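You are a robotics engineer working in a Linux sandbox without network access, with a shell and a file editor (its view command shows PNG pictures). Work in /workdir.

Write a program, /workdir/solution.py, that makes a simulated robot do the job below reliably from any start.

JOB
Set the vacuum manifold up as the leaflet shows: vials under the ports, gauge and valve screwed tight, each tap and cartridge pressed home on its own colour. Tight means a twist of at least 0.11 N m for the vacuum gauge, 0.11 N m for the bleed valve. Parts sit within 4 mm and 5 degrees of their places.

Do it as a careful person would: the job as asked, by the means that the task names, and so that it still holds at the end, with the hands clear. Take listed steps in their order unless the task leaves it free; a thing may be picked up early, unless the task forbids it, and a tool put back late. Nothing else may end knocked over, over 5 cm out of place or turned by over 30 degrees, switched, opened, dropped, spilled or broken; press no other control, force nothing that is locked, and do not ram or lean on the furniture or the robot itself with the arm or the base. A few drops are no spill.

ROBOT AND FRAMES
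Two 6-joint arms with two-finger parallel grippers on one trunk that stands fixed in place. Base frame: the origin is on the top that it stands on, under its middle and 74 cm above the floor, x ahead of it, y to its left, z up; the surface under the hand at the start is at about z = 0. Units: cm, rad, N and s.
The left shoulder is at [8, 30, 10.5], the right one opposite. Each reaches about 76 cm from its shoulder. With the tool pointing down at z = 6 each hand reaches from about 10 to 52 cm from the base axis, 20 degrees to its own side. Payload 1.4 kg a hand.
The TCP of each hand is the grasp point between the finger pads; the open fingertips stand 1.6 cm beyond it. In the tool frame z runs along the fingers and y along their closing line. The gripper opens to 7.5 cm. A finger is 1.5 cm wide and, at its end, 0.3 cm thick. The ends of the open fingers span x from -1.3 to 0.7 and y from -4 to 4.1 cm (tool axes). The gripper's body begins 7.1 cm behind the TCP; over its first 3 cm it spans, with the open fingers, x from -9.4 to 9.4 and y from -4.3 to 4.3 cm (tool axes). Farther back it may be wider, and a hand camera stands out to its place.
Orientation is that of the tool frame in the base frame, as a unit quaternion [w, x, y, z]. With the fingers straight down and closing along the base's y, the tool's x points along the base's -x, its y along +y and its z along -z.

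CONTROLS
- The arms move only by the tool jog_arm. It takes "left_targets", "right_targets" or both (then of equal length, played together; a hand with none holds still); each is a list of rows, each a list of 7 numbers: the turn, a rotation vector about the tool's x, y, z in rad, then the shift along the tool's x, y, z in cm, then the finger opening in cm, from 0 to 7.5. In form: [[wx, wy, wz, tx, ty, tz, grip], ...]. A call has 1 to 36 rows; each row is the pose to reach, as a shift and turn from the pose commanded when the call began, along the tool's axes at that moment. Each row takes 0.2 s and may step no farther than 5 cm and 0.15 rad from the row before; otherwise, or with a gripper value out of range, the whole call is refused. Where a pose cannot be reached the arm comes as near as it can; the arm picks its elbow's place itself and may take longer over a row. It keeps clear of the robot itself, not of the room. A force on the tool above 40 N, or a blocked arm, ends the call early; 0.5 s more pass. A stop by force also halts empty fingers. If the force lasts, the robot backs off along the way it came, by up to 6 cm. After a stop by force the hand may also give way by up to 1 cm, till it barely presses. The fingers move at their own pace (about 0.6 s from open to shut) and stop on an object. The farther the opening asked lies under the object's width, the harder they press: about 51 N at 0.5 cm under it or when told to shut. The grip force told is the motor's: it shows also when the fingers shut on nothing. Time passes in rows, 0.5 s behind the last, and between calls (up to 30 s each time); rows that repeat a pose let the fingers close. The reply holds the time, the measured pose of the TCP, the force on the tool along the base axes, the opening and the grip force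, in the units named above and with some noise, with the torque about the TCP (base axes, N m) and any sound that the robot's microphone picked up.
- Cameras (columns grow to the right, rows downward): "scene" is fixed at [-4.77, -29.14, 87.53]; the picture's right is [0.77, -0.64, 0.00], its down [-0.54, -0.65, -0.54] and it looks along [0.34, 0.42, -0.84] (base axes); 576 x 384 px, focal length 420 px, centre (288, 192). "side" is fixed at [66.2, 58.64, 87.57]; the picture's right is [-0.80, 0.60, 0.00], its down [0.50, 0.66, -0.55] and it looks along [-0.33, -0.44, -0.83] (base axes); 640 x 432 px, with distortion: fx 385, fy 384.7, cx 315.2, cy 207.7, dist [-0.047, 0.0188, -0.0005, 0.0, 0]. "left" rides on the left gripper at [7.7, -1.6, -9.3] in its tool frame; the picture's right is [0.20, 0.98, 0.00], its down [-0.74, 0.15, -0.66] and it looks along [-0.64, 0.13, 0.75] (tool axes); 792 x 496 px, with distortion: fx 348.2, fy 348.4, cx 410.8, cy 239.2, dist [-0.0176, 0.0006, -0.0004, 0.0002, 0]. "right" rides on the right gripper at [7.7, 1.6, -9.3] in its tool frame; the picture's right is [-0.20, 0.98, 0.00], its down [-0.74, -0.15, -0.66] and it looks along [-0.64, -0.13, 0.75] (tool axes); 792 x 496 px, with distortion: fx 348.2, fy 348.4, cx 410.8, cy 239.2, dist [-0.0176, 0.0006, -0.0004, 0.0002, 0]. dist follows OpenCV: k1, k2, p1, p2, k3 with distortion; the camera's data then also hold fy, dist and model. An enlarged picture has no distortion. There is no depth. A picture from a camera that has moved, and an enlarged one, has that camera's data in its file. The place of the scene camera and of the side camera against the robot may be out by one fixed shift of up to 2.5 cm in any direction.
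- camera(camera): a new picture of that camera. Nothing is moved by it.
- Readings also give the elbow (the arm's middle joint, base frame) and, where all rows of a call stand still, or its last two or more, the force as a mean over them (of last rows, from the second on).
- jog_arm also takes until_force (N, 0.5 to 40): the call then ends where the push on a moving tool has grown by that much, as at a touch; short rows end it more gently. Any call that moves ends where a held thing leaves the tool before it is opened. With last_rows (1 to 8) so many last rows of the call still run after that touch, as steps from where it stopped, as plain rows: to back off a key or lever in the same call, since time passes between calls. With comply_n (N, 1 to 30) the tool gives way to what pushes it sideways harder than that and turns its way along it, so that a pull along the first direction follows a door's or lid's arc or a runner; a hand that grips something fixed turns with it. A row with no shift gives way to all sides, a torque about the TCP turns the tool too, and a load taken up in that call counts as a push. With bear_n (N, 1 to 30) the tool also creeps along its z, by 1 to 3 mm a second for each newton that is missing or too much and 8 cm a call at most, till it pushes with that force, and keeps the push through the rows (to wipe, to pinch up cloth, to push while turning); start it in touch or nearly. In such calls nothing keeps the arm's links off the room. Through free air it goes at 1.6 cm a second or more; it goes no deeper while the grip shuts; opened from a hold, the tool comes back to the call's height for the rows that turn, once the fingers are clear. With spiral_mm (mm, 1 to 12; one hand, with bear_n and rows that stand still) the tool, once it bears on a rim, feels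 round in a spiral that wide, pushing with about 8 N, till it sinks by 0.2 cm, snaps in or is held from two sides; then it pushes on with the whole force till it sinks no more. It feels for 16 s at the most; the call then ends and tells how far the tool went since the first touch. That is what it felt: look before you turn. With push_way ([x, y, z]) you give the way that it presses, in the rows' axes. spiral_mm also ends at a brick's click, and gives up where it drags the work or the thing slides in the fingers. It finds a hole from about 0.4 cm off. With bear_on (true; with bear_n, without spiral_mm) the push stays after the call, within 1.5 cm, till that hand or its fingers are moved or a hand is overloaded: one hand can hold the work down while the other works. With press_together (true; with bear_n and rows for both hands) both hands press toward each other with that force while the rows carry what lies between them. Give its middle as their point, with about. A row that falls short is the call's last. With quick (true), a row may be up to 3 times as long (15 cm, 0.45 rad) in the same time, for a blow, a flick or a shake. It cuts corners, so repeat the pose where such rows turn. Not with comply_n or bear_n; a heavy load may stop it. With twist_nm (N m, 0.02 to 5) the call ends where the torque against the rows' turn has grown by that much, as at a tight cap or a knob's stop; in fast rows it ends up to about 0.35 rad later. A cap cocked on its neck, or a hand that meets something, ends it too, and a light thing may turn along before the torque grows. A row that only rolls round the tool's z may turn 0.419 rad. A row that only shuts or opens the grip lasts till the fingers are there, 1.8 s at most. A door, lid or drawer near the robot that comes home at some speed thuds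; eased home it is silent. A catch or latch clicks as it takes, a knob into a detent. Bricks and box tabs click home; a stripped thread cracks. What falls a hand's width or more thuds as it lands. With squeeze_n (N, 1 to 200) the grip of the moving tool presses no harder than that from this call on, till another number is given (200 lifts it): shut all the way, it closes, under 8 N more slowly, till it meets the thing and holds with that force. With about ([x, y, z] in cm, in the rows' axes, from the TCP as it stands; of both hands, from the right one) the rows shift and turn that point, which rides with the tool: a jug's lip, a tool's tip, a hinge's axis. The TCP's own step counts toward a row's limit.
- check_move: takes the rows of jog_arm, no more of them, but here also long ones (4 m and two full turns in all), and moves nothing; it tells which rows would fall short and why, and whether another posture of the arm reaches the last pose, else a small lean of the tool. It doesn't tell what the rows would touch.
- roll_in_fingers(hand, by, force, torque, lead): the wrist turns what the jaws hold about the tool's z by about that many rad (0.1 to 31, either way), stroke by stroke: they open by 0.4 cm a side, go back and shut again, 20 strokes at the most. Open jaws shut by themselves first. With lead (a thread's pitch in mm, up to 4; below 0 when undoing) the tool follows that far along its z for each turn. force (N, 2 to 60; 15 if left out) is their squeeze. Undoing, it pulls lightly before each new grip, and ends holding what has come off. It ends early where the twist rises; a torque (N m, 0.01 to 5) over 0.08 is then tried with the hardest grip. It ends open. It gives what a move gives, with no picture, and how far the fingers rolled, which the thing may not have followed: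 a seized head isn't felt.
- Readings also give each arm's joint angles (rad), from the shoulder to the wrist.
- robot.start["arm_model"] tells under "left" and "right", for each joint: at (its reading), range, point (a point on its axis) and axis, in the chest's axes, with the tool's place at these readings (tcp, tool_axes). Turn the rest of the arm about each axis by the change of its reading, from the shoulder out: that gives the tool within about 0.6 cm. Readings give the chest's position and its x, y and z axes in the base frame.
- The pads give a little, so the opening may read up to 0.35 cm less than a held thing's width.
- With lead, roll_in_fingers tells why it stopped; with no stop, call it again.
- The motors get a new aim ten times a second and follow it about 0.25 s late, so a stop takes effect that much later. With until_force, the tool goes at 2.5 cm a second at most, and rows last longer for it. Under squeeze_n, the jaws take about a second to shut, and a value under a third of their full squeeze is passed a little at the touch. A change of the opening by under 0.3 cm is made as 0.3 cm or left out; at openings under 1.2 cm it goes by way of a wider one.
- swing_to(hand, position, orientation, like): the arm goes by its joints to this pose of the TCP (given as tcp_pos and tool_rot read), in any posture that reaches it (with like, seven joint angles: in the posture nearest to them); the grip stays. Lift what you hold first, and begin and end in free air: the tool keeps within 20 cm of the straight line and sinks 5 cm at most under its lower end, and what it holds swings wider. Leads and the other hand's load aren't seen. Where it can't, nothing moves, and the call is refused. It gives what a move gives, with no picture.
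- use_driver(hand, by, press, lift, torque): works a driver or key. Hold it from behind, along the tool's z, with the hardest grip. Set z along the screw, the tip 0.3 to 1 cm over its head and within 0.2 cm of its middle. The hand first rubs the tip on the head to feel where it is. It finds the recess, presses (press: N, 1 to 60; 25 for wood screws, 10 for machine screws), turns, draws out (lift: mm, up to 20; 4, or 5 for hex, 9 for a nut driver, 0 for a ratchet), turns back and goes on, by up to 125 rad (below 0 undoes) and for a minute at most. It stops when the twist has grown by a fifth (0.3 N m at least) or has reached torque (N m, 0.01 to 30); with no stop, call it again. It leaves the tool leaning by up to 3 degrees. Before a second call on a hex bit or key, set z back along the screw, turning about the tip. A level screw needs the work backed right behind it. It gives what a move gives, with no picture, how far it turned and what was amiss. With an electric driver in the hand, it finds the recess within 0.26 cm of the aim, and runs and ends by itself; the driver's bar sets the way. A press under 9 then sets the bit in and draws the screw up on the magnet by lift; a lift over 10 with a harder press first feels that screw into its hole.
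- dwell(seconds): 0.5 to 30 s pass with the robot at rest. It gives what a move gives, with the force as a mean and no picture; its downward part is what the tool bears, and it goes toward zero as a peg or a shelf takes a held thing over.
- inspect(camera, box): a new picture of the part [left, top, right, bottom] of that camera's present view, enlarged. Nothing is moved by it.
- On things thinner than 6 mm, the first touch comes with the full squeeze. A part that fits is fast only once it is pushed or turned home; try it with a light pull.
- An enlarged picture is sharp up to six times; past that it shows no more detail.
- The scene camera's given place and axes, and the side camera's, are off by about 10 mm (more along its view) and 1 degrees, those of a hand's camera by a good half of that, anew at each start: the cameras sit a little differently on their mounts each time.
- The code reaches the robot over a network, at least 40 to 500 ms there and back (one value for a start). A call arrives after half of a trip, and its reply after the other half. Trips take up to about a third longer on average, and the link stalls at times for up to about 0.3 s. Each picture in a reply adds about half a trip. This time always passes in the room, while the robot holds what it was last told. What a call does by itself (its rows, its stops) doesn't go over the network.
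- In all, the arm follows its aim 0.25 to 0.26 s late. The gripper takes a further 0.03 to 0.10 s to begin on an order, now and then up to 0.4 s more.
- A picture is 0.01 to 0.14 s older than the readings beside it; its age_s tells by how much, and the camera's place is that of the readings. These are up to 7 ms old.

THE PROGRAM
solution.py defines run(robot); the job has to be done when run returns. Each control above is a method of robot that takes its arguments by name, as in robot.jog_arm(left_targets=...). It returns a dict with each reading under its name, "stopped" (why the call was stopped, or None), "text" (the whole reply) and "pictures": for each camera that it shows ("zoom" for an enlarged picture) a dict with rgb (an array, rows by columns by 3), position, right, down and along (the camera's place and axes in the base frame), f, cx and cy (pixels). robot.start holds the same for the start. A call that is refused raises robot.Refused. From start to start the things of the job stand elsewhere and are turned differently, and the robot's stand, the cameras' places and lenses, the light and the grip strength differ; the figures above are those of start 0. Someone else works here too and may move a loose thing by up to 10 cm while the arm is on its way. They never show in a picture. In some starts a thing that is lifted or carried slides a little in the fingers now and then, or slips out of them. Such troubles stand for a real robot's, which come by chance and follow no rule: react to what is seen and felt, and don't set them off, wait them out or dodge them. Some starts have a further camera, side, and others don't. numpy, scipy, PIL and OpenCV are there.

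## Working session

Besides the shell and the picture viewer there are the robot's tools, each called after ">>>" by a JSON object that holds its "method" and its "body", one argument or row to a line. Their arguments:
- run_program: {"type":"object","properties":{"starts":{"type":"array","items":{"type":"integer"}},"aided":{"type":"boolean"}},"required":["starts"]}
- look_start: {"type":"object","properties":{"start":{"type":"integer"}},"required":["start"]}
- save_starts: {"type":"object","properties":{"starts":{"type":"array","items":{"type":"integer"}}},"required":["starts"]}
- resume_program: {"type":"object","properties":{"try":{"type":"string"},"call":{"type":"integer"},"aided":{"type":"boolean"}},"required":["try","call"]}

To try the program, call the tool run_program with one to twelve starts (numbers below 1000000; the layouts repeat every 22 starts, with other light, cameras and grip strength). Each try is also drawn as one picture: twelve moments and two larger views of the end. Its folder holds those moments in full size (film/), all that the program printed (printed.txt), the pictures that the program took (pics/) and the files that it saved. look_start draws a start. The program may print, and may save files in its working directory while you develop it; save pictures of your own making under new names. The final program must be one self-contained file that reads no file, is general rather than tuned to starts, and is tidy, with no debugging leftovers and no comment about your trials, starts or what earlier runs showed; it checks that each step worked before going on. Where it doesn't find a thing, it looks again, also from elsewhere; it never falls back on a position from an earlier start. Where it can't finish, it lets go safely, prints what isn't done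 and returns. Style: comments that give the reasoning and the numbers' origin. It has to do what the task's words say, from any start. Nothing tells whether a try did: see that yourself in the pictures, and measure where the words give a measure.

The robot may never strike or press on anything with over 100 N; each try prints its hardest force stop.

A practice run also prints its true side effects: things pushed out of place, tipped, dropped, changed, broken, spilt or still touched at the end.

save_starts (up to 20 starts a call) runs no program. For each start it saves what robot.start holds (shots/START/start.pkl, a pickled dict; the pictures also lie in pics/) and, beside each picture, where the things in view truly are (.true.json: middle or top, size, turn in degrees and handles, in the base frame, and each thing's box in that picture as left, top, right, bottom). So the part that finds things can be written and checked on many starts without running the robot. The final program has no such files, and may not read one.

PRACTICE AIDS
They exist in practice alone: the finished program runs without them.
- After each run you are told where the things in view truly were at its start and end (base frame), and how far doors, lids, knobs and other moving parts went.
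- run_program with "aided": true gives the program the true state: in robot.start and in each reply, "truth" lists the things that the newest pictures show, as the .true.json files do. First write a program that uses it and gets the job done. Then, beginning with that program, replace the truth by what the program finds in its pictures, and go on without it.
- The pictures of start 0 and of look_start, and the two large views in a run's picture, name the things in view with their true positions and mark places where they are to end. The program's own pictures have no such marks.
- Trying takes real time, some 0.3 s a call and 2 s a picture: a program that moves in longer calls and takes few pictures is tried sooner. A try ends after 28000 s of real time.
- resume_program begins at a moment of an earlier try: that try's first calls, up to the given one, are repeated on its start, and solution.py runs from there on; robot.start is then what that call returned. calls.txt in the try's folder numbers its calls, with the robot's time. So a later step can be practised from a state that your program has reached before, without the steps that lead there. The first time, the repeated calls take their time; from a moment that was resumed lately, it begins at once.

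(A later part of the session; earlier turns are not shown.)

```bash
cd /workdir; cat src/f_arm.py src/g_plan.py src/h_eyes.py
```

```text
from e_world import *  #dev


# ======================================================================================
# Moving a soft arm with friction to a fraction of a millimetre
# ======================================================================================

# Measured on the arms, joint by joint.
STIFFNESS = np.array([80, 80, 80, 10, 10, 10.0])                        # N m for each rad that a joint lags
FRICTION = np.array([0.008, 0.018, 0.015, 0.016, 0.014, 0.012])         # rad by which a moving joint trails
PLAY = np.array([0.0039, 0.001, 0.0004, 0.0012, 0.0015, 0.0021])        # rad by which a link trails its motor
JUMP = np.array([0.002, 0.008, 0.008, 0.002, 0.002, 0.003])             # less than this cannot be set right


class Trouble(Exception):
    """A step did not go as planned. The job looks again and tries anew."""


class NoWay(Trouble):
    """A move that cannot be made. Nothing has moved."""


class Arm:
    """q: the joints' angles less their play. aim: the joints of the pose that was last commanded."""

    def __init__(self, robot, model):
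        self.robot, self.model, self.side = robot, model, model.side
        self.bias, self.way = np.zeros(6), np.zeros(6)
        self.read = self.aim = joints_of(self.side, robot.start[self.side + "_joint angles"])
        self.grip, self.adrift, self.load = 7.5, True, None
        self.take(robot.start)

    def take(self, reply):
        read = joints_of(self.side, reply[self.side + "_joint angles"])
        pull = (self.aim - self.bias - read) / FRICTION
        moved = read - self.read
        self.way = np.where((np.abs(pull) > 0.6) & (np.abs(moved) > 2 * PLAY), np.sign(pull),
                            np.clip(self.way + moved / PLAY, -1, 1))
        self.read, self.q = read, read - PLAY * self.way
        self.opening = reply[self.side + "_opening"]
        self.force = np.array(reply[self.side + "_wrist_force"])
        self.reply = reply

    @property
    def tool(self):
        return self.model.tool(self.q)

    def solids(self, margin=0.0):
        F = self.model.frames(self.q)
        out = [rod(F[k][:3, 3], F[k + 1][:3, 3], LINK_RADIUS + margin) for k in (1, 2, 3)]
        out += [cone(-LINK_RADIUS - margin, LINK_RADIUS + margin, LINK_RADIUS + margin).moved(F[k]) for k in (2, 3, 4)]
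        if margin:
            return out + [box((-9.6 - margin, 11 + margin), span(6 + margin), (-17, TIP + margin)).moved(F[-1])]
        return out + [s.moved(F[-1]) for s in hand_solids(round(self.opening, 1)) + [box((0, 10.6), span(3.6), (-13, -9.7))]]

    def anchor(self, q=None):
        """Rows count from the commanded pose, which is not told after a stop. A swing sets it anew."""
        q = self.read if q is None else q
        M = forward(self.side, q)
        reply = self.robot.swing_to(hand=self.side, position=M[:3, 3].tolist(), like=reading_of(self.side, q),
                                    orientation=np.roll(Rotation.from_matrix(M[:3, :3]).as_quat(), 1).tolist())
        self.aim, self.bias = q, np.zeros(6)
        self.take(reply)
        self.adrift = np.abs(self.read - q).max() > 0.08

    def send(self, aims, **options):
        """Command these joint angles, one row each, with more rows between them where a step is too long."""
        aims = np.vstack([self.aim, aims])
        while True:
            poses = forward(self.side, aims)
            steps = to_twist(inv(poses[:-1]) @ poses[1:])
            long = np.flatnonzero((norm(steps[:, :3], axis=1) > 0.135) | (norm(steps[:, 3:], axis=1) > 4.8))
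            if not len(long):
                break
            aims = np.insert(aims, long + 1, (aims[long] + aims[long + 1]) / 2, 0)
        at = 0
        while at < len(aims) - 1:
            rows = to_twist(inv(poses[at]) @ poses[at:at + 37])
            fits = norm(np.diff(rows[:, :3], axis=0), axis=1) < 0.149      # far round, rotation vectors part faster
            rows = rows[1:1 + (len(fits) if fits.all() else fits.argmin())]
            reply = self.robot.jog_arm(**{self.side + "_targets": np.c_[rows, np.full(len(rows), self.grip)].tolist()},
                                       **options)
            at += len(rows)
            self.aim = aims[at]
            self.take(reply)
            if reply["stopped"]:
                self.aim, self.adrift = self.read + self.bias, True
                raise Trouble(f"the {self.side} arm stopped: {reply['stopped']}")

    def follow(self, Q, free=True):
        """Lead the joints through the angles Q. Each is led by as much as its friction makes it trail."""
        lead = FRICTION + PLAY
        way, last, aims = np.clip((self.aim - self.bias - self.q) / lead, -1, 1), self.q, []
        start = self.q
        for q in Q:
            way, last = np.clip(way + (q - last) / (JUMP / 2), -1, 1), q
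            aims.append(q + self.bias + lead * way)
        self.send(aims)
        if free:        # what a joint that has moved falls short now is sag: allow for it from here on
            sure = (np.abs(self.q - start) > 0.02) & (np.abs(way) > 0.99)
            self.bias = self.bias + np.where(sure, np.clip(Q[-1] - self.q, -0.03, 0.03) * 0.6, 0)

    def line(self, M, step=0.5):
        """Joint angles along the straight line from the tool's pose to M."""
        move = to_twist(inv(self.tool) @ M)
        count = int(max(norm(move[3:]) / step, norm(move[:3]) / (0.08 * step))) + 1
        Q, room = self.model.solve(self.tool @ from_twist(np.outer(np.arange(1, count + 1) / count, move)))
        if room[-1] < -0.01:
            raise NoWay(f"the {self.side} arm cannot reach there")
        return np.clip(Q, Q_LOW, Q_HIGH)

    def move(self, M, step=0.5, free=True):
        self.follow(self.line(M, step), free)

    def settle(self, M, point, within=0.04, tries=5):
        """Bring a point on the tool to where it is at the tool pose M, above all sideways.
        Shoulder and elbow jump rather than creep, so the other joints make up their small errors."""
        weights = np.array([40, 40, 40, 30, 30, 8.0])
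        for _ in range(tries):
            error = np.r_[to_twist(M @ inv(self.tool))[:3], apply(M, point) - apply(self.tool, point)]
            if norm(error[3:5]) < within and abs(error[5]) < 4 * within and norm(error[:3]) < 0.025:
                break
            J = jacobian(self.side, self.q, point)
            free = np.abs(np.linalg.lstsq(J, error, rcond=1e-4)[0]) > JUMP * [0, 1, 1, 0, 0, 0]
            step = np.zeros(6)
            step[free] = np.linalg.lstsq(np.vstack([J[:, free] * weights[:, None], 10 * np.eye(free.sum())]),
                                         np.r_[error * weights, np.zeros(free.sum())], rcond=None)[0]
            before, lead = self.q, FRICTION + PLAY
            moving = np.abs(step) > JUMP / 4
            self.send([np.where(moving, before + step + self.bias + lead * np.sign(step), self.aim)] * 2)
            self.bias = self.bias + np.where(moving, np.clip(before + step - self.q, -0.004, 0.004) * 0.6, 0)
        return apply(M, point) - apply(self.tool, point)

    def push(self, force, point, rows=4):
        """Press with a force (N, base axes) at a point on the tool, which is in touch. Each joint is
        wound up by its own torque, so no part of the push goes sideways."""
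        torque = jacobian(self.side, self.q, point)[3:].T @ force / 100
        aim = self.q + self.bias + torque / STIFFNESS + np.clip(torque / STIFFNESS / 0.01, -1, 1) * FRICTION * 0.5
        self.send(np.vstack([self.aim + np.outer(np.arange(1, rows + 1) / rows, aim - self.aim), aim]))

    def relax(self, rows=3):
        self.send(self.aim + np.outer(np.arange(1, rows + 1) / rows, self.q + self.bias - self.aim))

    def set_grip(self, opening, squeeze=None):
        self.grip = float(np.clip(opening, 0, 7.5))
        self.send([self.aim] * 2, **({} if squeeze is None else {"squeeze_n": squeeze}))
from f_arm import *  #dev


# ======================================================================================
# Ways through the air
# ======================================================================================

AIR, HEADROOM = 1.5, 9.5        # gap kept on the way; height kept, so that a vial that was moved is still cleared
RANDOM = np.random.default_rng(0)


def carried(arm):
    if arm.load is None:
        return None
    return np.c_[apply(inv(arm.load.grip), arm.load.balls[:, :3]), arm.load.balls[:, 3]]


def distances(side, Q):
    """Way (cm) of the hand's outer points from each posture to the next."""
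    P = apply(forward(side, Q), [[0, 0, 4], [10, 0, -11], [-9, 0, -8]])
    return norm(np.diff(P, axis=0), axis=2).max(1)


def between(side, a, b, step=1.5):
    rough = a + np.outer(np.linspace(0, 1, 9), b - a)
    return a + np.outer(np.linspace(0, 1, int(8 * distances(side, rough).max() / step) + 2), b - a)


def freedom(world, arm, Q, opening):
    gap, low = world.room(arm, Q, opening, AIR, load=carried(arm))
    return np.stack([gap, np.minimum(low, HEADROOM)], 1)


def route(world, arm, start, goal, opening):
    """Postures from start to goal that keep clear. Near its ends a way may be as tight as these are."""
    ends = freedom(world, arm, np.array([start, goal]), opening)
    at_ends = forward(arm.side, np.array([start, goal]))[:, :3, 3]

    def clear(Q):
        away = norm(forward(arm.side, Q)[:, None, :3, 3] - at_ends, axis=2)
        need = ends - [0.05, 0.3] + np.maximum(away - 2, 0)[..., None] * [0.08, 0.25]
        return (freedom(world, arm, Q, opening) >= np.minimum(need.min(1), [AIR, HEADROOM]) - 0.01).all(1)

    @functools.cache
    def linked(i, j):
        Q = between(arm.side, stops[i], stops[j])
        return clear(Q[2::4] if len(Q) > 8 else Q).all() and clear(Q).all()

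    stops = [start, goal]
    if linked(0, 1):
        return between(arm.side, start, goal)
    # Try stops on the way, the shortest detours first. Most of them have the arm raised.
    share, raised = RANDOM.choice([0, 0.25, 0.5, 0.75, 1], (300, 1)), RANDOM.uniform(0, 1, (300, 1))
    Q = start + share * (goal - start) + raised * (RANDOM.normal(0, 0.4, (300, 6)) - [0, 0.45, 0.15, 0.1, 0, 0])
    Q = np.clip(Q, Q_LOW + 0.05, Q_HIGH - 0.05)
    Q = Q[clear(Q) & (np.abs(inverse(arm.side, forward(arm.side, Q))[0] - Q).max(1) < 0.01)
          & (inverse(arm.side, forward(arm.side, Q))[1] > 0.04)]
    size = np.array([1.5, 1.5, 1.2, 0.8, 0.8, 0.6])
    stops += list(Q[np.argsort(norm((Q - start) * size, axis=1) + norm((Q - goal) * size, axis=1))][::2][:70])
    firsts, lasts = [], []
    for k in range(2, len(stops)):
        lasts += [k] * bool(linked(k, 1))
        firsts += [k] * bool(linked(0, k))
        for i, j in [(k, j) for j in lasts[::-1][:4] if k in firsts] + [(i, k) for i in firsts[:4] if k in lasts]:
            if i == j or linked(i, j):
                way = [start, stops[i], stops[j], goal]
                return np.vstack([between(arm.side, a, b) for a, b in zip(way, way[1:])])
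    raise NoWay(f"no free way for the {arm.side} arm")


def column(world, arm, M, opening, way=EZ):
    """Postures from the tool pose M straight up (or along way), till the hand is in free air or can go no farther."""
    Q, reach = arm.model.solve(shift(np.outer(np.arange(0, 16, 0.7), way)) @ M)
    gap, low = freedom(world, arm, Q, opening).T
    worse = (reach < min(0.03, reach[0] - 0.001)) | (gap < min(gap[0] - 0.15, 0.3))
    done = (gap >= AIR) & (low >= HEADROOM)
    return Q[:min(np.argmax(np.r_[worse, True]), np.argmax(np.r_[done, True]) + 1)]


def paced(side, Q, speed):
    """The rows (0.2 s each) that run through Q at speed cm a row, with a soft start and end."""
    way = np.r_[0, np.cumsum(np.maximum(distances(side, Q), 22 * np.abs(np.diff(Q, axis=0)).max(1)))]
    marks = [0.0]
    while marks[-1] < way[-1]:
        marks.append(marks[-1] + min(speed, 0.7 + 0.6 * marks[-1], 0.5 + 0.35 * (way[-1] - marks[-1])))
    return np.stack([np.interp(marks[1:] or [0], way, q) for q in Q.T], 1)


def travel(world, arm, M, opening=None, way=EZ):
    """Rise, cross over and come down (against way) to the tool pose M. An empty hand sets its opening aloft."""
    if arm.adrift:
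        arm.anchor()
    widest = max(arm.opening, opening or 0)
    up, down = column(world, arm, arm.tool, arm.opening), column(world, arm, M, opening or arm.opening, way)[::-1]
    across = route(world, arm, up[-1], down[0], widest)
    if opening is not None and abs(opening - arm.grip) > 0.25:
        if len(up) > 1:
            arm.follow(paced(arm.side, up, 3))
        up, arm.grip = up[-1:], float(opening)
    arm.follow(paced(arm.side, np.vstack([up, across, down]), 3.6))


# ======================================================================================
# Grips. A grip is the tool's pose in the thing's frame. Round parts take it from any side.
# ======================================================================================

# For each kind: the radius where it is held, heights for grips from the side and from the top, the squeeze (N).
HOLDS = {"tap": (0.56, [2.8, 3.05, 3.25], [3.0], 45), "cartridge": (0.8, [2.8, 3.8, 4.8, 5.8], [], 45),
         "vial": (0.8, [4.0, 5.5, 6.8], [6.6, 7.0], 18), "valve": (1.32, [2.35], [2.35], 45),
         "gauge": (2.085, [2.4], [2.4], 45), "rack": (None, [], [7.3], 50), "cover": (None, [], [4.7], 50)}
PAD_END = np.array([[0.74, 1.15], [0.6, TIP], [-0.3, TIP], [-0.54, 1.07], [-1.35, 0.1]])      # x, z


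def leaning_grip(slant, flip, height, pad):
    """The tool leans by slant from the part's axis toward its x. pad: the pads' point (x, z) on that axis."""
    sin, cos = np.sin(slant), np.cos(slant)
    return frame([-sin, 0, -cos], flip * np.array([-cos, 0, sin]), [0, 0, height]) @ shift(-pad[0], 0, -pad[1])


class Grips:
    """The grips for one kind of thing: poses, widths, costs, and how far each leans from the axis."""

    def __init__(self, kind):
        radius, sides, tops, self.squeeze = HOLDS[kind]
        rows = []
        for flip in (1, -1):
            if radius is None:
                half, y = (2.02, 1.28) if kind == "rack" else (2.48, 1.8)
                rows += [(flat(0, y, k * PI / 2) @ leaning_grip(slant, flip, tops[0], (0, 0.3)),
                          2 * half if k % 2 else 1.1, slant + 1.5 * (k % 2), slant)
                         for k in range(4) for slant in np.radians([0, 10, 20, 30, 40])]
                continue
            for slant in np.radians([0, 10, 20, 30]):
                rows += [(leaning_grip(slant, flip, h, (0.1, 0.65)), 2 * radius, 0.4 * k, slant) for k, h in enumerate(tops)]
            for slant in np.radians([42, 48, 56, 65, 77, 90, 105, 120, 135]):
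                inward = np.array([flip * np.cos(slant), np.sin(slant)])
                # How far the fingers reach past the axis: no farther than the bench under a lying part lets them.
                for past in sorted({min(radius - 0.17, 1.0), min(radius - 0.17, 1.0) - 0.15 * (1 + (radius > 1))}):
                    pad = np.array([0.1, 0.9])
                    pad = pad + ((PAD_END @ inward).max() - past - pad @ inward) * inward
                    rows += [(leaning_grip(slant, flip, h, pad), 2 * radius, 0.5 / past - 0.3, slant) for h in sides]
        self.poses, self.widths, self.costs, self.slants = (np.array(v) for v in zip(*rows))
        self.turns = turn(EZ, np.arange(1 if radius is None else 24) * PI / 12)


GRIPS = {kind: Grips(kind) for kind in HOLDS}


class Options:
    """For each grip of a thing at M: the cost of its best side, with the tool's pose and the opening for it.

    The arm must reach there and lift higher. A hand that takes the thing has the thing in its way too.
    """

    def __init__(self, world, arm, thing, M, wanted, taking, lift, but=(), extra=None):
        grips, count = GRIPS[thing.kind], len(wanted)
        self.cost, self.tool, self.opening = np.full(count, np.inf), np.zeros((count, 4, 4)), np.zeros(count)
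        style, side = (k.ravel() for k in np.meshgrid(np.flatnonzero(wanted), np.arange(len(grips.turns))))
        level = np.arctan2(M[2, 1], M[2, 0]) if len(grips.turns) > 1 else 0     # a lying part's side that is up
        local = turn(EZ, level) @ grips.turns[side] @ grips.poses[style]
        tools = M @ local
        lean = np.abs(tools[:, 2, 1])       # of the closing line: jaws that lean press a lying part aside
        keep = (tools[:, 2, 2] < 0.05) & (lean < 0.45) & (inverse(arm.side, tools)[1] > -0.1)
        style, local, tools, lean = style[keep], local[keep], tools[keep], lean[keep]
        if not len(style):
            return
        Q, reach = arm.model.solve(tools, 2)
        reach = np.minimum(reach, arm.model.solve(shift(0, 0, lift) @ tools, 1)[1] + 0.03)
        cost = np.where(reach > 0.06, 0.12 / np.clip(reach, 0.06, 0.4) + 4 * lean, np.inf)
        cost += 0 if extra is None else extra(tools, Q)
        width, gap, opening = grips.widths[style], np.full(len(style), -1.0), np.zeros(len(style))
        own = [s.moved(M) for s in thing.shape.solids] if taking else []
        for w in np.unique(width):
            k = np.flatnonzero(np.isfinite(cost) & (width == w))
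            balls = hand_balls(arm.side, round(w, 1))
            k = k[(apply(tools[k], balls[:, :3])[..., 2] - balls[:, 3]).min(1) > 0.05]
            if taking and len(k):       # the shut jaws must bear on nothing but the part's waist
                k = k[room_between(thing.shape.solids, apply(local[k], balls[:, :3]), balls[:, 3], 0.1) > -0.1]
            for spare in (0.25, 0.5, 0.9) if taking else (0.45,):
                if not len(k):
                    break
                now, low = world.room(arm, Q[k], w + 2 * spare, 0.9, [thing, *but, *world.arms.values()])
                balls = hand_balls(arm.side, round(w + 2 * spare, 1))
                now = np.minimum(now, room_between(own, apply(tools[k], balls[:, :3]), balls[:, 3], 0.9))
                better = (now > gap[k]) & (low > 0.06)
                gap[k[better]], opening[k[better]] = now[better], w + 2 * spare
                k = k[better & (now > spare - 0.1)]
        cost += np.where(gap > 0.06, 0.4 / (np.abs(gap) + 0.04), np.inf)
        for k in np.argsort(-cost):
            self.cost[style[k]], self.tool[style[k]], self.opening[style[k]] = cost[k], tools[k], opening[k]
from g_plan import *  #dev


# ======================================================================================
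# Taking pictures
# ======================================================================================

class Eyes:
    def __init__(self, robot, world, survey):
        self.robot, self.world, self.survey = robot, world, survey
        self.lenses = {side: Picture(robot.start["pictures"][side]) for side in SIDES}
        self.balance = {}

    def shown(self, side, cameras, P, opening, solids=()):
        """For each pose of a hand's camera, which of the points it would show past the fingers and the solids."""
        lens, local = self.lenses[side], apply(inv(cameras), P)
        uv = lens.pixels(local)
        seen = (local[..., 2] > 4) & lens.inside(uv, 12)
        cell = (np.where(seen[..., None], uv, 0) / 8).astype(int)
        seen &= ~self.blind(side, round(opening, 1))[cell[..., 1], cell[..., 0]]
        for row, M in zip(seen, cameras if len(solids) else ()):
            row[row] = ~hidden(solids, P[row], M[:3, 3])
        return seen

    @functools.cache
    def blind(self, side, opening):
        """Cells of 8 x 8 px that the hand itself covers in its camera's picture."""
        lens = self.lenses[side]
        u, v = np.meshgrid(np.arange(4, lens.size[0] + 4, 8), np.arange(4, lens.size[1] + 4, 8))
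        rays = np.stack([(u - lens.centre[0]) / lens.f, (v - lens.centre[1]) / lens.f, np.ones(u.shape)], -1)
        mount = self.survey.arms[side].mount
        covered = hidden(hand_solids(opening), apply(mount, 40 * rays.reshape(-1, 3)), mount[:3, 3])
        return cv2.dilate(covered.reshape(u.shape).astype(np.uint8), np.ones((3, 3), np.uint8)) > 0

    def viewpoints(self, arm, targets, distance, elevation=(35, 90), count=150):
        """Postures, clear of everything, in which the hand's camera faces one of the targets."""
        n = 20 * count
        around, up = RANDOM.uniform(-PI, PI, n), np.arcsin(RANDOM.uniform(*np.sin(np.radians(elevation)), n))
        back = np.c_[np.cos(around) * np.cos(up), np.sin(around) * np.cos(up), np.sin(up)]
        eyes = RANDOM.choice(np.reshape(targets, (-1, 3)), n) + back * RANDOM.uniform(*distance, (n, 1))
        # The fingers fill the picture's lower part, so the camera aims a little under the target.
        tools = frame(-back, RANDOM.normal(size=(n, 3)), eyes) @ turn(EX, -0.27) @ inv(arm.model.mount)
        Q, reach = inverse(arm.side, tools)
        Q = Q[(reach > 0.1) & (np.abs(Q[:, 4]) < 1.2) & (tools[:, 2, 2] < 0.2)][:2 * count]
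        gap, low = self.world.room(arm, Q, arm.grip, 3, load=carried(arm))
        return Q[(gap >= 3) & (low > HEADROOM + 1)][:count]

    def take(self, arm, centre=None, radius=None):
        """A picture from a hand, enlarged round a ball if one is given."""
        lens, eye = self.lenses[arm.side], arm.model.camera(arm.q)
        if centre is None:
            picture = Picture(self.robot.camera(camera=arm.side)["pictures"][arm.side])
        else:
            local = apply(inv(eye), centre)
            half = lens.size / 2 * np.clip(radius * lens.f / max(local[2], 1) / (lens.size[1] / 2), 1 / 6, 1)
            middle = np.clip(lens.pixels(local), half, lens.size - half)
            reply = self.robot.inspect(camera=arm.side, box=np.r_[middle - half, middle + half].round().tolist())
            picture = Picture(reply["pictures"]["zoom"], self.balance.get(arm.side))
        self.balance[arm.side] = picture.balance        # an enlarged picture may show too little bench to tell
        picture.side, picture.opening = arm.side, arm.opening
        picture.q = inverse(arm.side, picture.given @ inv(MOUNTS[arm.side]))[0] - PLAY * arm.way
        picture.robot = [s for each in self.world.arms.values() for s in each.solids() if s.gap(eye[:3, 3]) > 0.5]
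        return self.survey.update(picture)


# ======================================================================================
# Finding the big things with no first guess: by their pattern of holes or coloured rings
# ======================================================================================

def round_spots(mask):
    """Middle and longest diameter (px) of each elliptic blob."""
    out = []
    for contour in cv2.findContours(mask.astype(np.uint8), cv2.RETR_LIST, cv2.CHAIN_APPROX_NONE)[0]:
        if 14 < len(contour) < 260:
            (u, v), (a, b), _ = cv2.fitEllipse(contour)
            if a > 0.3 * b and abs(cv2.contourArea(contour) / (PI / 4 * a * b) - 1) < 0.12:
                out.append((u, v, b))
    return out


def dark_spots(picture):
    grey = picture.image[..., 0]
    ground, dark = (cv2.morphologyEx(grey, cv2.MORPH_CLOSE, np.ones((k, k), np.uint8)) for k in (41, 3))
    out = []
    for level in (0.3, 0.45, 0.6):
        out += [(*s, 0) for s in round_spots(dark < level * ground) if all(norm(np.subtract(s, o[:3])[:2]) > 4 for o in out)]
    return np.reshape(out, (-1, 4))


def colour_share(image, colour):
    """From 0 to 1: how surely each pixel is of this colour, by its hue and its saturation."""
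    along = image[..., 1] * colour[1] + image[..., 2] * colour[2]
    across = np.abs(image[..., 1] * colour[2] - image[..., 2] * colour[1])
    return np.clip((along - 2 * across) / (image[..., 0] + 12) / 0.3 - 0.5, 0, 1)


def ring_spots(picture):
    out = []
    for k, colour in enumerate(COLOURS.values()):
        mask = (colour_share(picture.image, colour) > 0.3).astype(np.uint8)
        for contour in cv2.findContours(mask, cv2.RETR_EXTERNAL, cv2.CHAIN_APPROX_NONE)[0]:
            if 20 < len(contour) < 500:
                middle, size, _ = cv2.minAreaRect(contour)
                out.append((*middle, max(size), k))
    return np.reshape(out, (-1, 4))


# For each thing: how its spots are found, their places (x, y, z, label), their diameter, and how many must show.
PATTERNS = {"holders": (dark_spots, np.c_[HOLDER_HOLES[:10, :3], np.zeros(10)], 1.57, 5),
            "cover": (ring_spots, np.array([[*port, COVER_TOP, k] for k, port in enumerate(PORTS)]), 2.7, 3)}


def find_pattern(thing, picture, screens):
    """The best fit of a thing that stands on the bench to one picture, or None."""
    finder, model, diameter, needed = PATTERNS[thing.kind]
    spots = finder(picture)
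    if len(spots) < needed:
        return None
    P = picture.on_level(spots[:, :2], model[0, 2])
    size = spots[:, 2] / picture.f * ((P - picture.pose[:3, 3]) @ picture.pose[:3, 2]) / diameter
    spots, P = (v[(size > 0.6) & (size < 1.5)] for v in (spots, P))
    places, wanted = P[:, 0] + 1j * P[:, 1], model[:, 0] + 1j * model[:, 1]
    guesses = {}
    for i, j in itertools.permutations(range(len(spots)), 2):
        for a in np.flatnonzero((model[:-1, 3] == spots[i, 3]) & (model[1:, 3] == spots[j, 3])):
            scale = (places[j] - places[i]) / (wanted[a + 1] - wanted[a])
            # The holders lie across the bench; a half turn would fit most of their holes too.
            if 0.75 < abs(scale) < 1.3 and (thing.kind != "holders" or abs(np.angle(scale)) < 0.5):
                off = np.abs((places[i] + (wanted - wanted[a]) * scale)[:, None] - places) + 9 * (model[:, 3:] != spots[:, 3])
                match = tuple(np.where(off.min(1) < 1.0, off.argmin(1), -1))
                guesses[match] = shift(P[i]) @ turn(EZ, np.angle(scale)) @ shift(-model[a, :3])
    ranked = sorted(guesses, key=lambda match: match.count(-1))
    best = None
    for match in ranked[:6]:
        used, M = np.array(match) >= 0, guesses[match]
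        if used.sum() < needed or match.count(-1) > ranked[0].count(-1) + 1:
            break
        x = least_squares(lambda x: np.r_[(picture.project(apply(M @ from_twist(x), model[used, :3]))
                                           - spots[np.array(match)[used], :2]).ravel(), x / [0.03, 0.03, 0.1, 1, 1, 1]],
                          np.zeros(6)).x
        result = fit(thing.shape, M @ from_twist(x), [picture], spread(3, 1), narrowing(0.8, 0.1), lambda p: screens)
        if best is None or result.score * result.seen ** 0.3 > best.score * best.seen ** 0.3:
            best = result
    return best if best is not None and best.score > 0.5 and best.seen > 60 else None
```

```bash
cd /workdir; cat src/i_find.py
```

```text
from h_eyes import *  #dev


# ======================================================================================
# Finding things in many calibrated pictures at once. What is really at a point in space
# shows there from every side, and what only lies behind it does not.
# ======================================================================================

PAINTS = [*COLOURS, "brass", "dark", "glass"]
# For each kind of part: the paint that gives it away (None: its colour) and the stretch of its axis that has it.
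PAINTED = {"tap": (None, 0.78, 3.58), "cartridge": (None, 3.79, 7.4), "valve": ("brass", 0.6, 3.17),
           "gauge": ("dark", 1.5, 3.3), "vial": ("glass", 0, 7.5)}


@functools.lru_cache(maxsize=48)
def paints(picture):
    """At half size, from 0 to 255: how surely each pixel shows each of the paints (in two sets of four)."""
    image = cv2.resize(picture.image, None, fx=0.5, fy=0.5, interpolation=cv2.INTER_AREA)
    light, green = image[..., 0], image[..., 3]
    grey = np.clip(3 - 10 * norm(image[..., 1:3], axis=2) / (light + 12), 0, 1)
    plain = cv2.erode(grey, np.ones((3, 3), np.uint8)) * (light > 30)
    # A vial is thin: the median round it is the tint of what lies behind.
    glass = (green - cv2.medianBlur(np.clip(green + 40, 0, 255).astype(np.uint8), 31) + 37) / 9 * plain
    dark = (0.45 - light / np.percentile(light, 70)) / 0.15 * grey
    layers = [colour_share(image, colour) for colour in (*COLOURS.values(), BRASS)] + [dark, glass]
    return [(np.clip(cv2.merge(layers[k:k + 4]), 0, 1) * 255).astype(np.uint8) for k in (0, 4)]


class View:
    """A picture, and how far its camera sees in each direction past the things that are known."""

    def __init__(self, picture, screens):
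        self.picture, self.eye = picture, picture.pose[:3, 3]
        u, v = np.meshgrid(*(np.arange(1.5, n, 4) for n in picture.size))
        free = 150 * free_sight(screens, self.eye + 150 * picture.rays(np.stack([u, v], -1)), self.eye)
        self.depth = cv2.erode(free.reshape(u.shape).astype(np.float32), np.ones((3, 3), np.uint8))

    def look(self, P):
        """The pixels of points (rows x columns x 3), and weights: 0 where hidden, less from afar."""
        uv, far = self.picture.project(P), norm(P - self.eye, axis=-1)
        shown = self.picture.inside(uv) & (sample(self.depth, uv / 4 - 0.375) > far - 0.8)
        ahead = (P - self.eye) @ self.picture.pose[:3, 2] > 4
        return uv, (shown * ahead * np.minimum(self.picture.f / 11 / far, 1) ** 2).astype(np.float32)


def lattice(low, high, step):
    return np.stack(np.meshgrid(*(np.arange(a, b + 1e-6, step) for a, b in zip(low, high)), indexing="ij"), -1)


def fused(views, P, measure):
    """The mean over the views of measure(picture, pixels) at each point. A point that few of them show counts less."""
    total, weights, rows = 0, 0.5, P.reshape(len(P), -1, 3)
    for view in views:
        uv, weight = view.look(rows)
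        total, weights = total + measure(view.picture, uv) * weight[..., None], weights + weight[..., None]
    return (total / weights).reshape(P.shape[:-1] + (-1,))


def paint_at(picture, uv):
    return np.concatenate([sample(four, uv / 2 - 0.25) for four in paints(picture)], -1) / np.float32(255)


def best_views(views, point, count):
    """Those that show a point best, from sides as different as may be."""
    worth = np.array([view.look(point + lattice([-1, -1, 0], [1, 1, 0], 1)[:, :, 0])[1].mean() for view in views])
    sides, chosen = unit([view.eye - point for view in views]), []
    while len(chosen) < count and worth.max() > 0.03:
        k = worth.argmax()
        chosen.append(views[k])
        worth = worth * np.clip(angle_between(sides, sides[k]) / 0.5, 0.4, 1) * (np.arange(len(views)) != k)
    return chosen


def peaks(field, least, apart):
    """Indices of a field's local maxima over least, the highest first."""
    found = np.argwhere((field == ndimage.maximum_filter(field, 2 * apart + 1)) & (field > least))
    return found[np.argsort(-field[tuple(found.T)])]


# -------------------------------------------------------------------------- big things

def edge_directions(picture, uv):
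    """An edge's direction as the cosine and sine of twice its angle, so that both its signs add up."""
    grey = np.log(picture.at(uv)[..., 0] + 10)
    twice = (cv2.Sobel(grey, -1, 0, 1) + 1j * cv2.Sobel(grey, -1, 1, 0)) ** 2
    twice /= np.abs(twice) + 0.1 ** 2
    return np.stack([twice.real, twice.imag], -1)


def matches(field, corner, step, points, weights, count, yaws=np.radians(np.arange(0, 360, 3))):
    """The level poses at which a pattern of points lies best on a map. weights(yaw): theirs, for each of its layers."""
    size, merit = int(norm(points, axis=1).max() / step) + 3, []
    for yaw in yaws:
        kernel = np.zeros((2 * size + 1, 2 * size + 1, field.shape[2]), np.float32)
        np.add.at(kernel, tuple(np.round(points @ rot(yaw * EZ)[:2, :2].T / step + size).astype(int).T), weights(yaw))
        merit.append(sum(cv2.filter2D(field[..., k], -1, kernel[..., k], borderType=cv2.BORDER_CONSTANT)
                         for k in range(field.shape[2])))
    return [flat(*corner[:2] + step * k[1:], yaws[k[0]]) for k in peaks(np.array(merit), 0, 4)[:count]]


def level_guesses(views, low, high, edges, step, **options):
    """Where a thing may stand that has these edges, which all lie at one height."""
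    P = lattice([*low[:2], edges[0, 2]], [*high[:2], edges[0, 2]], step)[:, :, 0]
    angles = np.arctan2(edges[:, 7], edges[:, 6])
    field = cv2.GaussianBlur(fused(views, P, edge_directions).astype(np.float32), (0, 0), 0.6)
    return matches(field, P[0, 0], step, edges[:, :2],
                   lambda yaw: np.c_[np.cos(2 * (angles + yaw)), np.sin(2 * (angles + yaw))], 3, **options)


def plate_guesses(thing, views, low, high, foot):
    """The rack or the cover, by the edges of its top plate. foot: the height that it stands at."""
    edges = thing.shape.edges
    edges = moved_edges(shift(0, 0, foot), edges[edges[:, 2] == (RACK_TOP if thing.kind == "rack" else COVER_TOP)])
    return [shift(0, 0, foot) @ M for M in level_guesses(views, low, high, edges, 0.35)]


def tank_guesses(views, low, high):
    """Its walls are greener than the air round them."""
    P = lattice([*low[:2], 2.5], [*high[:2], 8], 0.5)[:, :, ::3]
    field = fused(views, P, lambda picture, uv: np.clip(picture.at(uv)[..., 3:], -10, 25)).mean(2).astype(np.float32)
    rings = [rectangle(*(span(half + out) for half in TANK_HALF), 0, 44, 22)[:, :2] for out in (-0.4, 1.2)]
    signs = np.repeat([[1], [-1]], len(rings[0]), 0)
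    found = matches(field, P[0, 0, 0], 0.5, np.vstack(rings), lambda yaw: signs, 2, np.radians(np.arange(0, 180, 3)))
    return [M @ turn(EZ, yaw) for M in found for yaw in (0, PI)]


def fit_big(thing, guesses, views, world):
    """The best fit of a thing that stands level, from several guesses."""
    results, screens = [], lambda picture: world.screens(picture, [thing])
    for M in guesses:
        pictures = [v.picture for v in best_views(views, M[:3, 3] + 4 * EZ, 10)]
        result = fit(thing.shape, M, pictures, spread([0.05, 0.05, 3], [1, 1, 0.02]),
                     narrowing(2 if thing.kind == "leaflet" else 1, 0.15), screens)
        if thing.kind == "tank":
            result.score = (result.score + fit(tank_shape(False), result.pose, pictures, spread(0.01, 0.01), [0.15], screens).score) / 2
        result.score -= 20 / max(result.seen, 20)
        results.append(result)
    return max(results, key=lambda r: r.score, default=Fit(None, None, 0, 0))


# ------------------------------------------------------------------------------- parts

class Kind:
    """paint: what gives it away (None: its colour), from low to high along its axis.
    rests: for each way to rest on the bench, the slope of its axis and the height of the paint's middle."""

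    def __init__(self, paint, low, high, *rests):
        self.paint, self.low, self.high, self.rests = paint, low, high, np.array(rests)
        self.middle = (low + high) / 2


KINDS = {"tap": Kind(None, 0.78, 3.58, (0, 0.59)), "cartridge": Kind(None, 3.79, 7.4, (0.04, 0.98)),
         "valve": Kind("brass", 0.6, 3.17, (0, 1.3), (-PI / 2, 1.285), (PI / 2, 1.885)),
         "gauge": Kind("dark", 1.5, 3.3, (0, 2.085), (PI / 2, 2.4), (-PI / 2, 0.9)),
         "vial": Kind("glass", 0, 7.5, (PI / 2, 3.75), (0, 0.8))}


def middle_of(thing, M=None):
    return apply(thing.pose if M is None else M, EZ * (KINDS[thing.kind].middle if thing.kind in KINDS else 4))


def probes(thing):
    """Points in a part's paint and points just outside, round the paint's middle, with their weights."""
    kind = KINDS[thing.kind]
    solids = [s for s in thing.shape.solids if s.is_round and kind.low < s.centre[2] < kind.high]
    P = lattice([-3, -3, kind.low - 1], [3, 3, kind.high + 1], 0.25).reshape(-1, 3)
    gap = np.min([s.gap(P) for s in solids], 0)
    P = [RANDOM.choice(P[keep], n) for keep, n in ((gap < -0.15, 30), ((gap > 0.4) & (gap < 0.7), 60))]
    return np.vstack(P) - EZ * kind.middle, np.r_[np.full(30, 1 / 30), np.full(60, -1 / 60)]


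def best_lay(thing, cloud, corner, seed, rest=None):
    """The pose of a part's middle that lays its paint best over a cloud of that paint (cells of 0.3 cm), and how well.
    Random tries are drawn ever closer round the best ones."""
    points, weights = probes(thing)
    kind, n = KINDS[thing.kind], 900 if rest is None else 300
    free = np.array([1, 1, rest is None, 1, rest is None])       # x, y, z, heading, slope
    tries = np.c_[seed + RANDOM.normal(0, 0.2 * (kind.high - kind.low), (n, 3)), RANDOM.uniform(-PI, PI, (n, 2)) * [1, 0.5]]
    if rest is not None:
        tries[:, [4, 2]] = rest
    for size in (0.3, 0.15, 0.08, 0):
        M = shift(tries[:, :3]) @ turn(EZ, tries[:, 3]) @ turn(EY, PI / 2 - tries[:, 4])
        merit = ndimage.map_coordinates(cloud, ((apply(M, points) - corner) / 0.3).T, order=1).T @ weights
        best = tries[np.argsort(-merit)[:15]]
        tries = np.r_[best, RANDOM.choice(best, n // 2) + size * free * RANDOM.normal(size=(n // 2, 5))]
    return M[merit.argmax()], merit.max()


def fit_part(thing, M, pictures, screens, prior, reaches):
    """As fit, but the prior is on the part's middle, along the base axes."""
    A = adjoint(inv(M) @ shift(middle_of(thing, M)))
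    return fit(thing.shape, M, pictures, A @ prior @ A.T, reaches, screens)


def fit_lever(thing, M, pictures, screens, reach):
    """Seek a tap's lever all round."""
    return max((fit(thing.shape, M @ turn(EZ, k * PI / 4), pictures, spread([1, 1, 20], 0.03), (2 * reach, reach), screens)
                for k in range(8)), key=lambda r: r.score)


def fit_seed(thing, views, seed, world):
    """The best fit of a part near a point, or None. It most likely rests on the bench, but it may lean on something."""
    kind, near = KINDS[thing.kind], best_views(views, seed, 10)
    if len(near) < 2:
        return None
    reach = min(kind.high - kind.low + 1.5, 6)
    cells = lattice(np.maximum(seed - reach, [-99, -99, 0.1]), seed + reach, 0.3)
    cloud = fused(near, cells, paint_at)[..., PAINTS.index(thing.colour or kind.paint)]
    pictures, few = [v.picture for v in near[:6]], cells[::3, ::3, ::3].reshape(-1, 3)
    screens = {p: [s for s in world.screens(p) if hidden([s], few, p.pose[:3, 3], -0.5).any()] for p in pictures}.get
    best = None
    for rest in [*kind.rests, None]:
        if best is not None and best.score > 0.75:
            break
        M, merit = best_lay(thing, cloud, cells[0, 0, 0], seed, rest)
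        if merit < 0.12 and thing.kind != "gauge":
            continue
        guesses = [M, M @ turn(EX, PI)]
        if rest is not None:
            # The knob and the dial are about as high as wide, so their clouds tell little about their axes.
            ways = 1 if abs(rest[0]) > 1 else 8 if thing.kind in BOSSES else 2
            if thing.kind == "gauge" and ways == 1:
                M[:2, 3] = seed[:2]
            guesses = shift(M[:3, 3]) @ turn(EZ, np.arange(ways) * 2 * PI / ways) @ pose(M[:3, :3])
        prior = spread(12, 0.4) if rest is None else spread([2, 2, 15], [0.4, 0.4, 0.15])
        result = max((fit_part(thing, G @ shift(0, 0, -kind.middle), pictures, screens, prior, narrowing(0.6, 0.14))
                      for G in guesses), key=lambda r: r.score)
        if thing.kind == "tap" and result.score > 0.3:
            result = fit_lever(thing, result.pose, pictures, screens, 0.14)
        result.score -= 0.08 * (rest is None) + 10 / max(result.seen, 10)
        if best is None or result.score > best.score:
            best = result
    return best


SURE = 0.56      # a true fit finds 50 to 80 % of the edges, and one of a wrong part seldom over 45 %


def find_parts(world, views, parts, low, high):
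    """Give a pose to each of these parts that the views show within a box. Returns the places that need a closer look."""
    P = lattice(low, high, 0.7)
    clouds = fused(views, P, paint_at)
    known = [t for t in world.things.values() if t.holder is None and t.kind != "unseen"]

    def is_free(point, room):
        # The leaflet and the cover have the parts' colours printed on them.
        return all(s.gap(point) > (max(room, 1.2) if t.kind in ("leaflet", "cover") and 2 < point[2] < 11 else room)
                   for t in known for s in t.solids) and all(s.gap(point) > room for s in world.fixed)

    candidates, hints = [], {}
    for kind, paint in sorted({(t.kind, t.colour or KINDS[t.kind].paint) for t in parts}):
        alike = [t for t in parts if t.kind == kind and t.colour in (None, paint)]
        blur = {"vial": [0.6, 0.6, 2], "gauge": 1.5}.get(kind, 0.6)
        field = ndimage.gaussian_filter(clouds[..., PAINTS.index(paint)], blur)
        seeds = [P[tuple(k)] for k in peaks(field, 0.14, 2 + (kind == "vial"))]
        if kind == "gauge":     # from above, little of it is dark: its dial's rim shows it better
            dials = level_guesses(views, low, high, circle(0, 0, 3.3, 1.87, 40), 0.25, yaws=[0])
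            seeds = [M[:3, 3] + 2.4 * EZ for M in dials] + seeds
        seeds = [seed for seed in seeds if is_free(seed, 0.8 if kind == "gauge" else 0)
                 or kind == "vial" and is_free(seed * [1, 1, 0] + 5 * EZ, 0.5)]
        good, hints[alike[0]] = [], seeds[:1 + len(alike)]
        for seed in seeds[:(6 if kind == "gauge" else 3) + 2 * len(alike)]:
            if len(good) < len(alike) and all(norm((seed - done)[:2]) > 1.5 for done in good):
                result = fit_seed(alike[0], views, seed, world)
                if result is not None and is_free(middle_of(alike[0], result.pose), 0.3):
                    candidates.append((result, alike))
                    middle = middle_of(alike[0], result.pose)
                    good += [middle] * bool(result.score > 0.62 and all(norm(middle - done) > 1 for done in good))
    for result, alike in sorted(candidates, key=lambda c: -c[0].score):
        free = [t for t in alike if t.pose is None]
        if free and result.score > 0.38 and is_free(middle_of(free[0], result.pose), 0.3):
            free[0].pose, free[0].score = result.pose, result.score
            known.append(free[0])
    return ([middle_of(t) for t in parts if t.pose is not None and t.score < SURE] +
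            [seed for t, seeds in hints.items() for seed in seeds if is_free(seed, 0.5)
             and any(u.pose is None and (u.kind, u.colour) == (t.kind, t.colour) for u in parts)])
```

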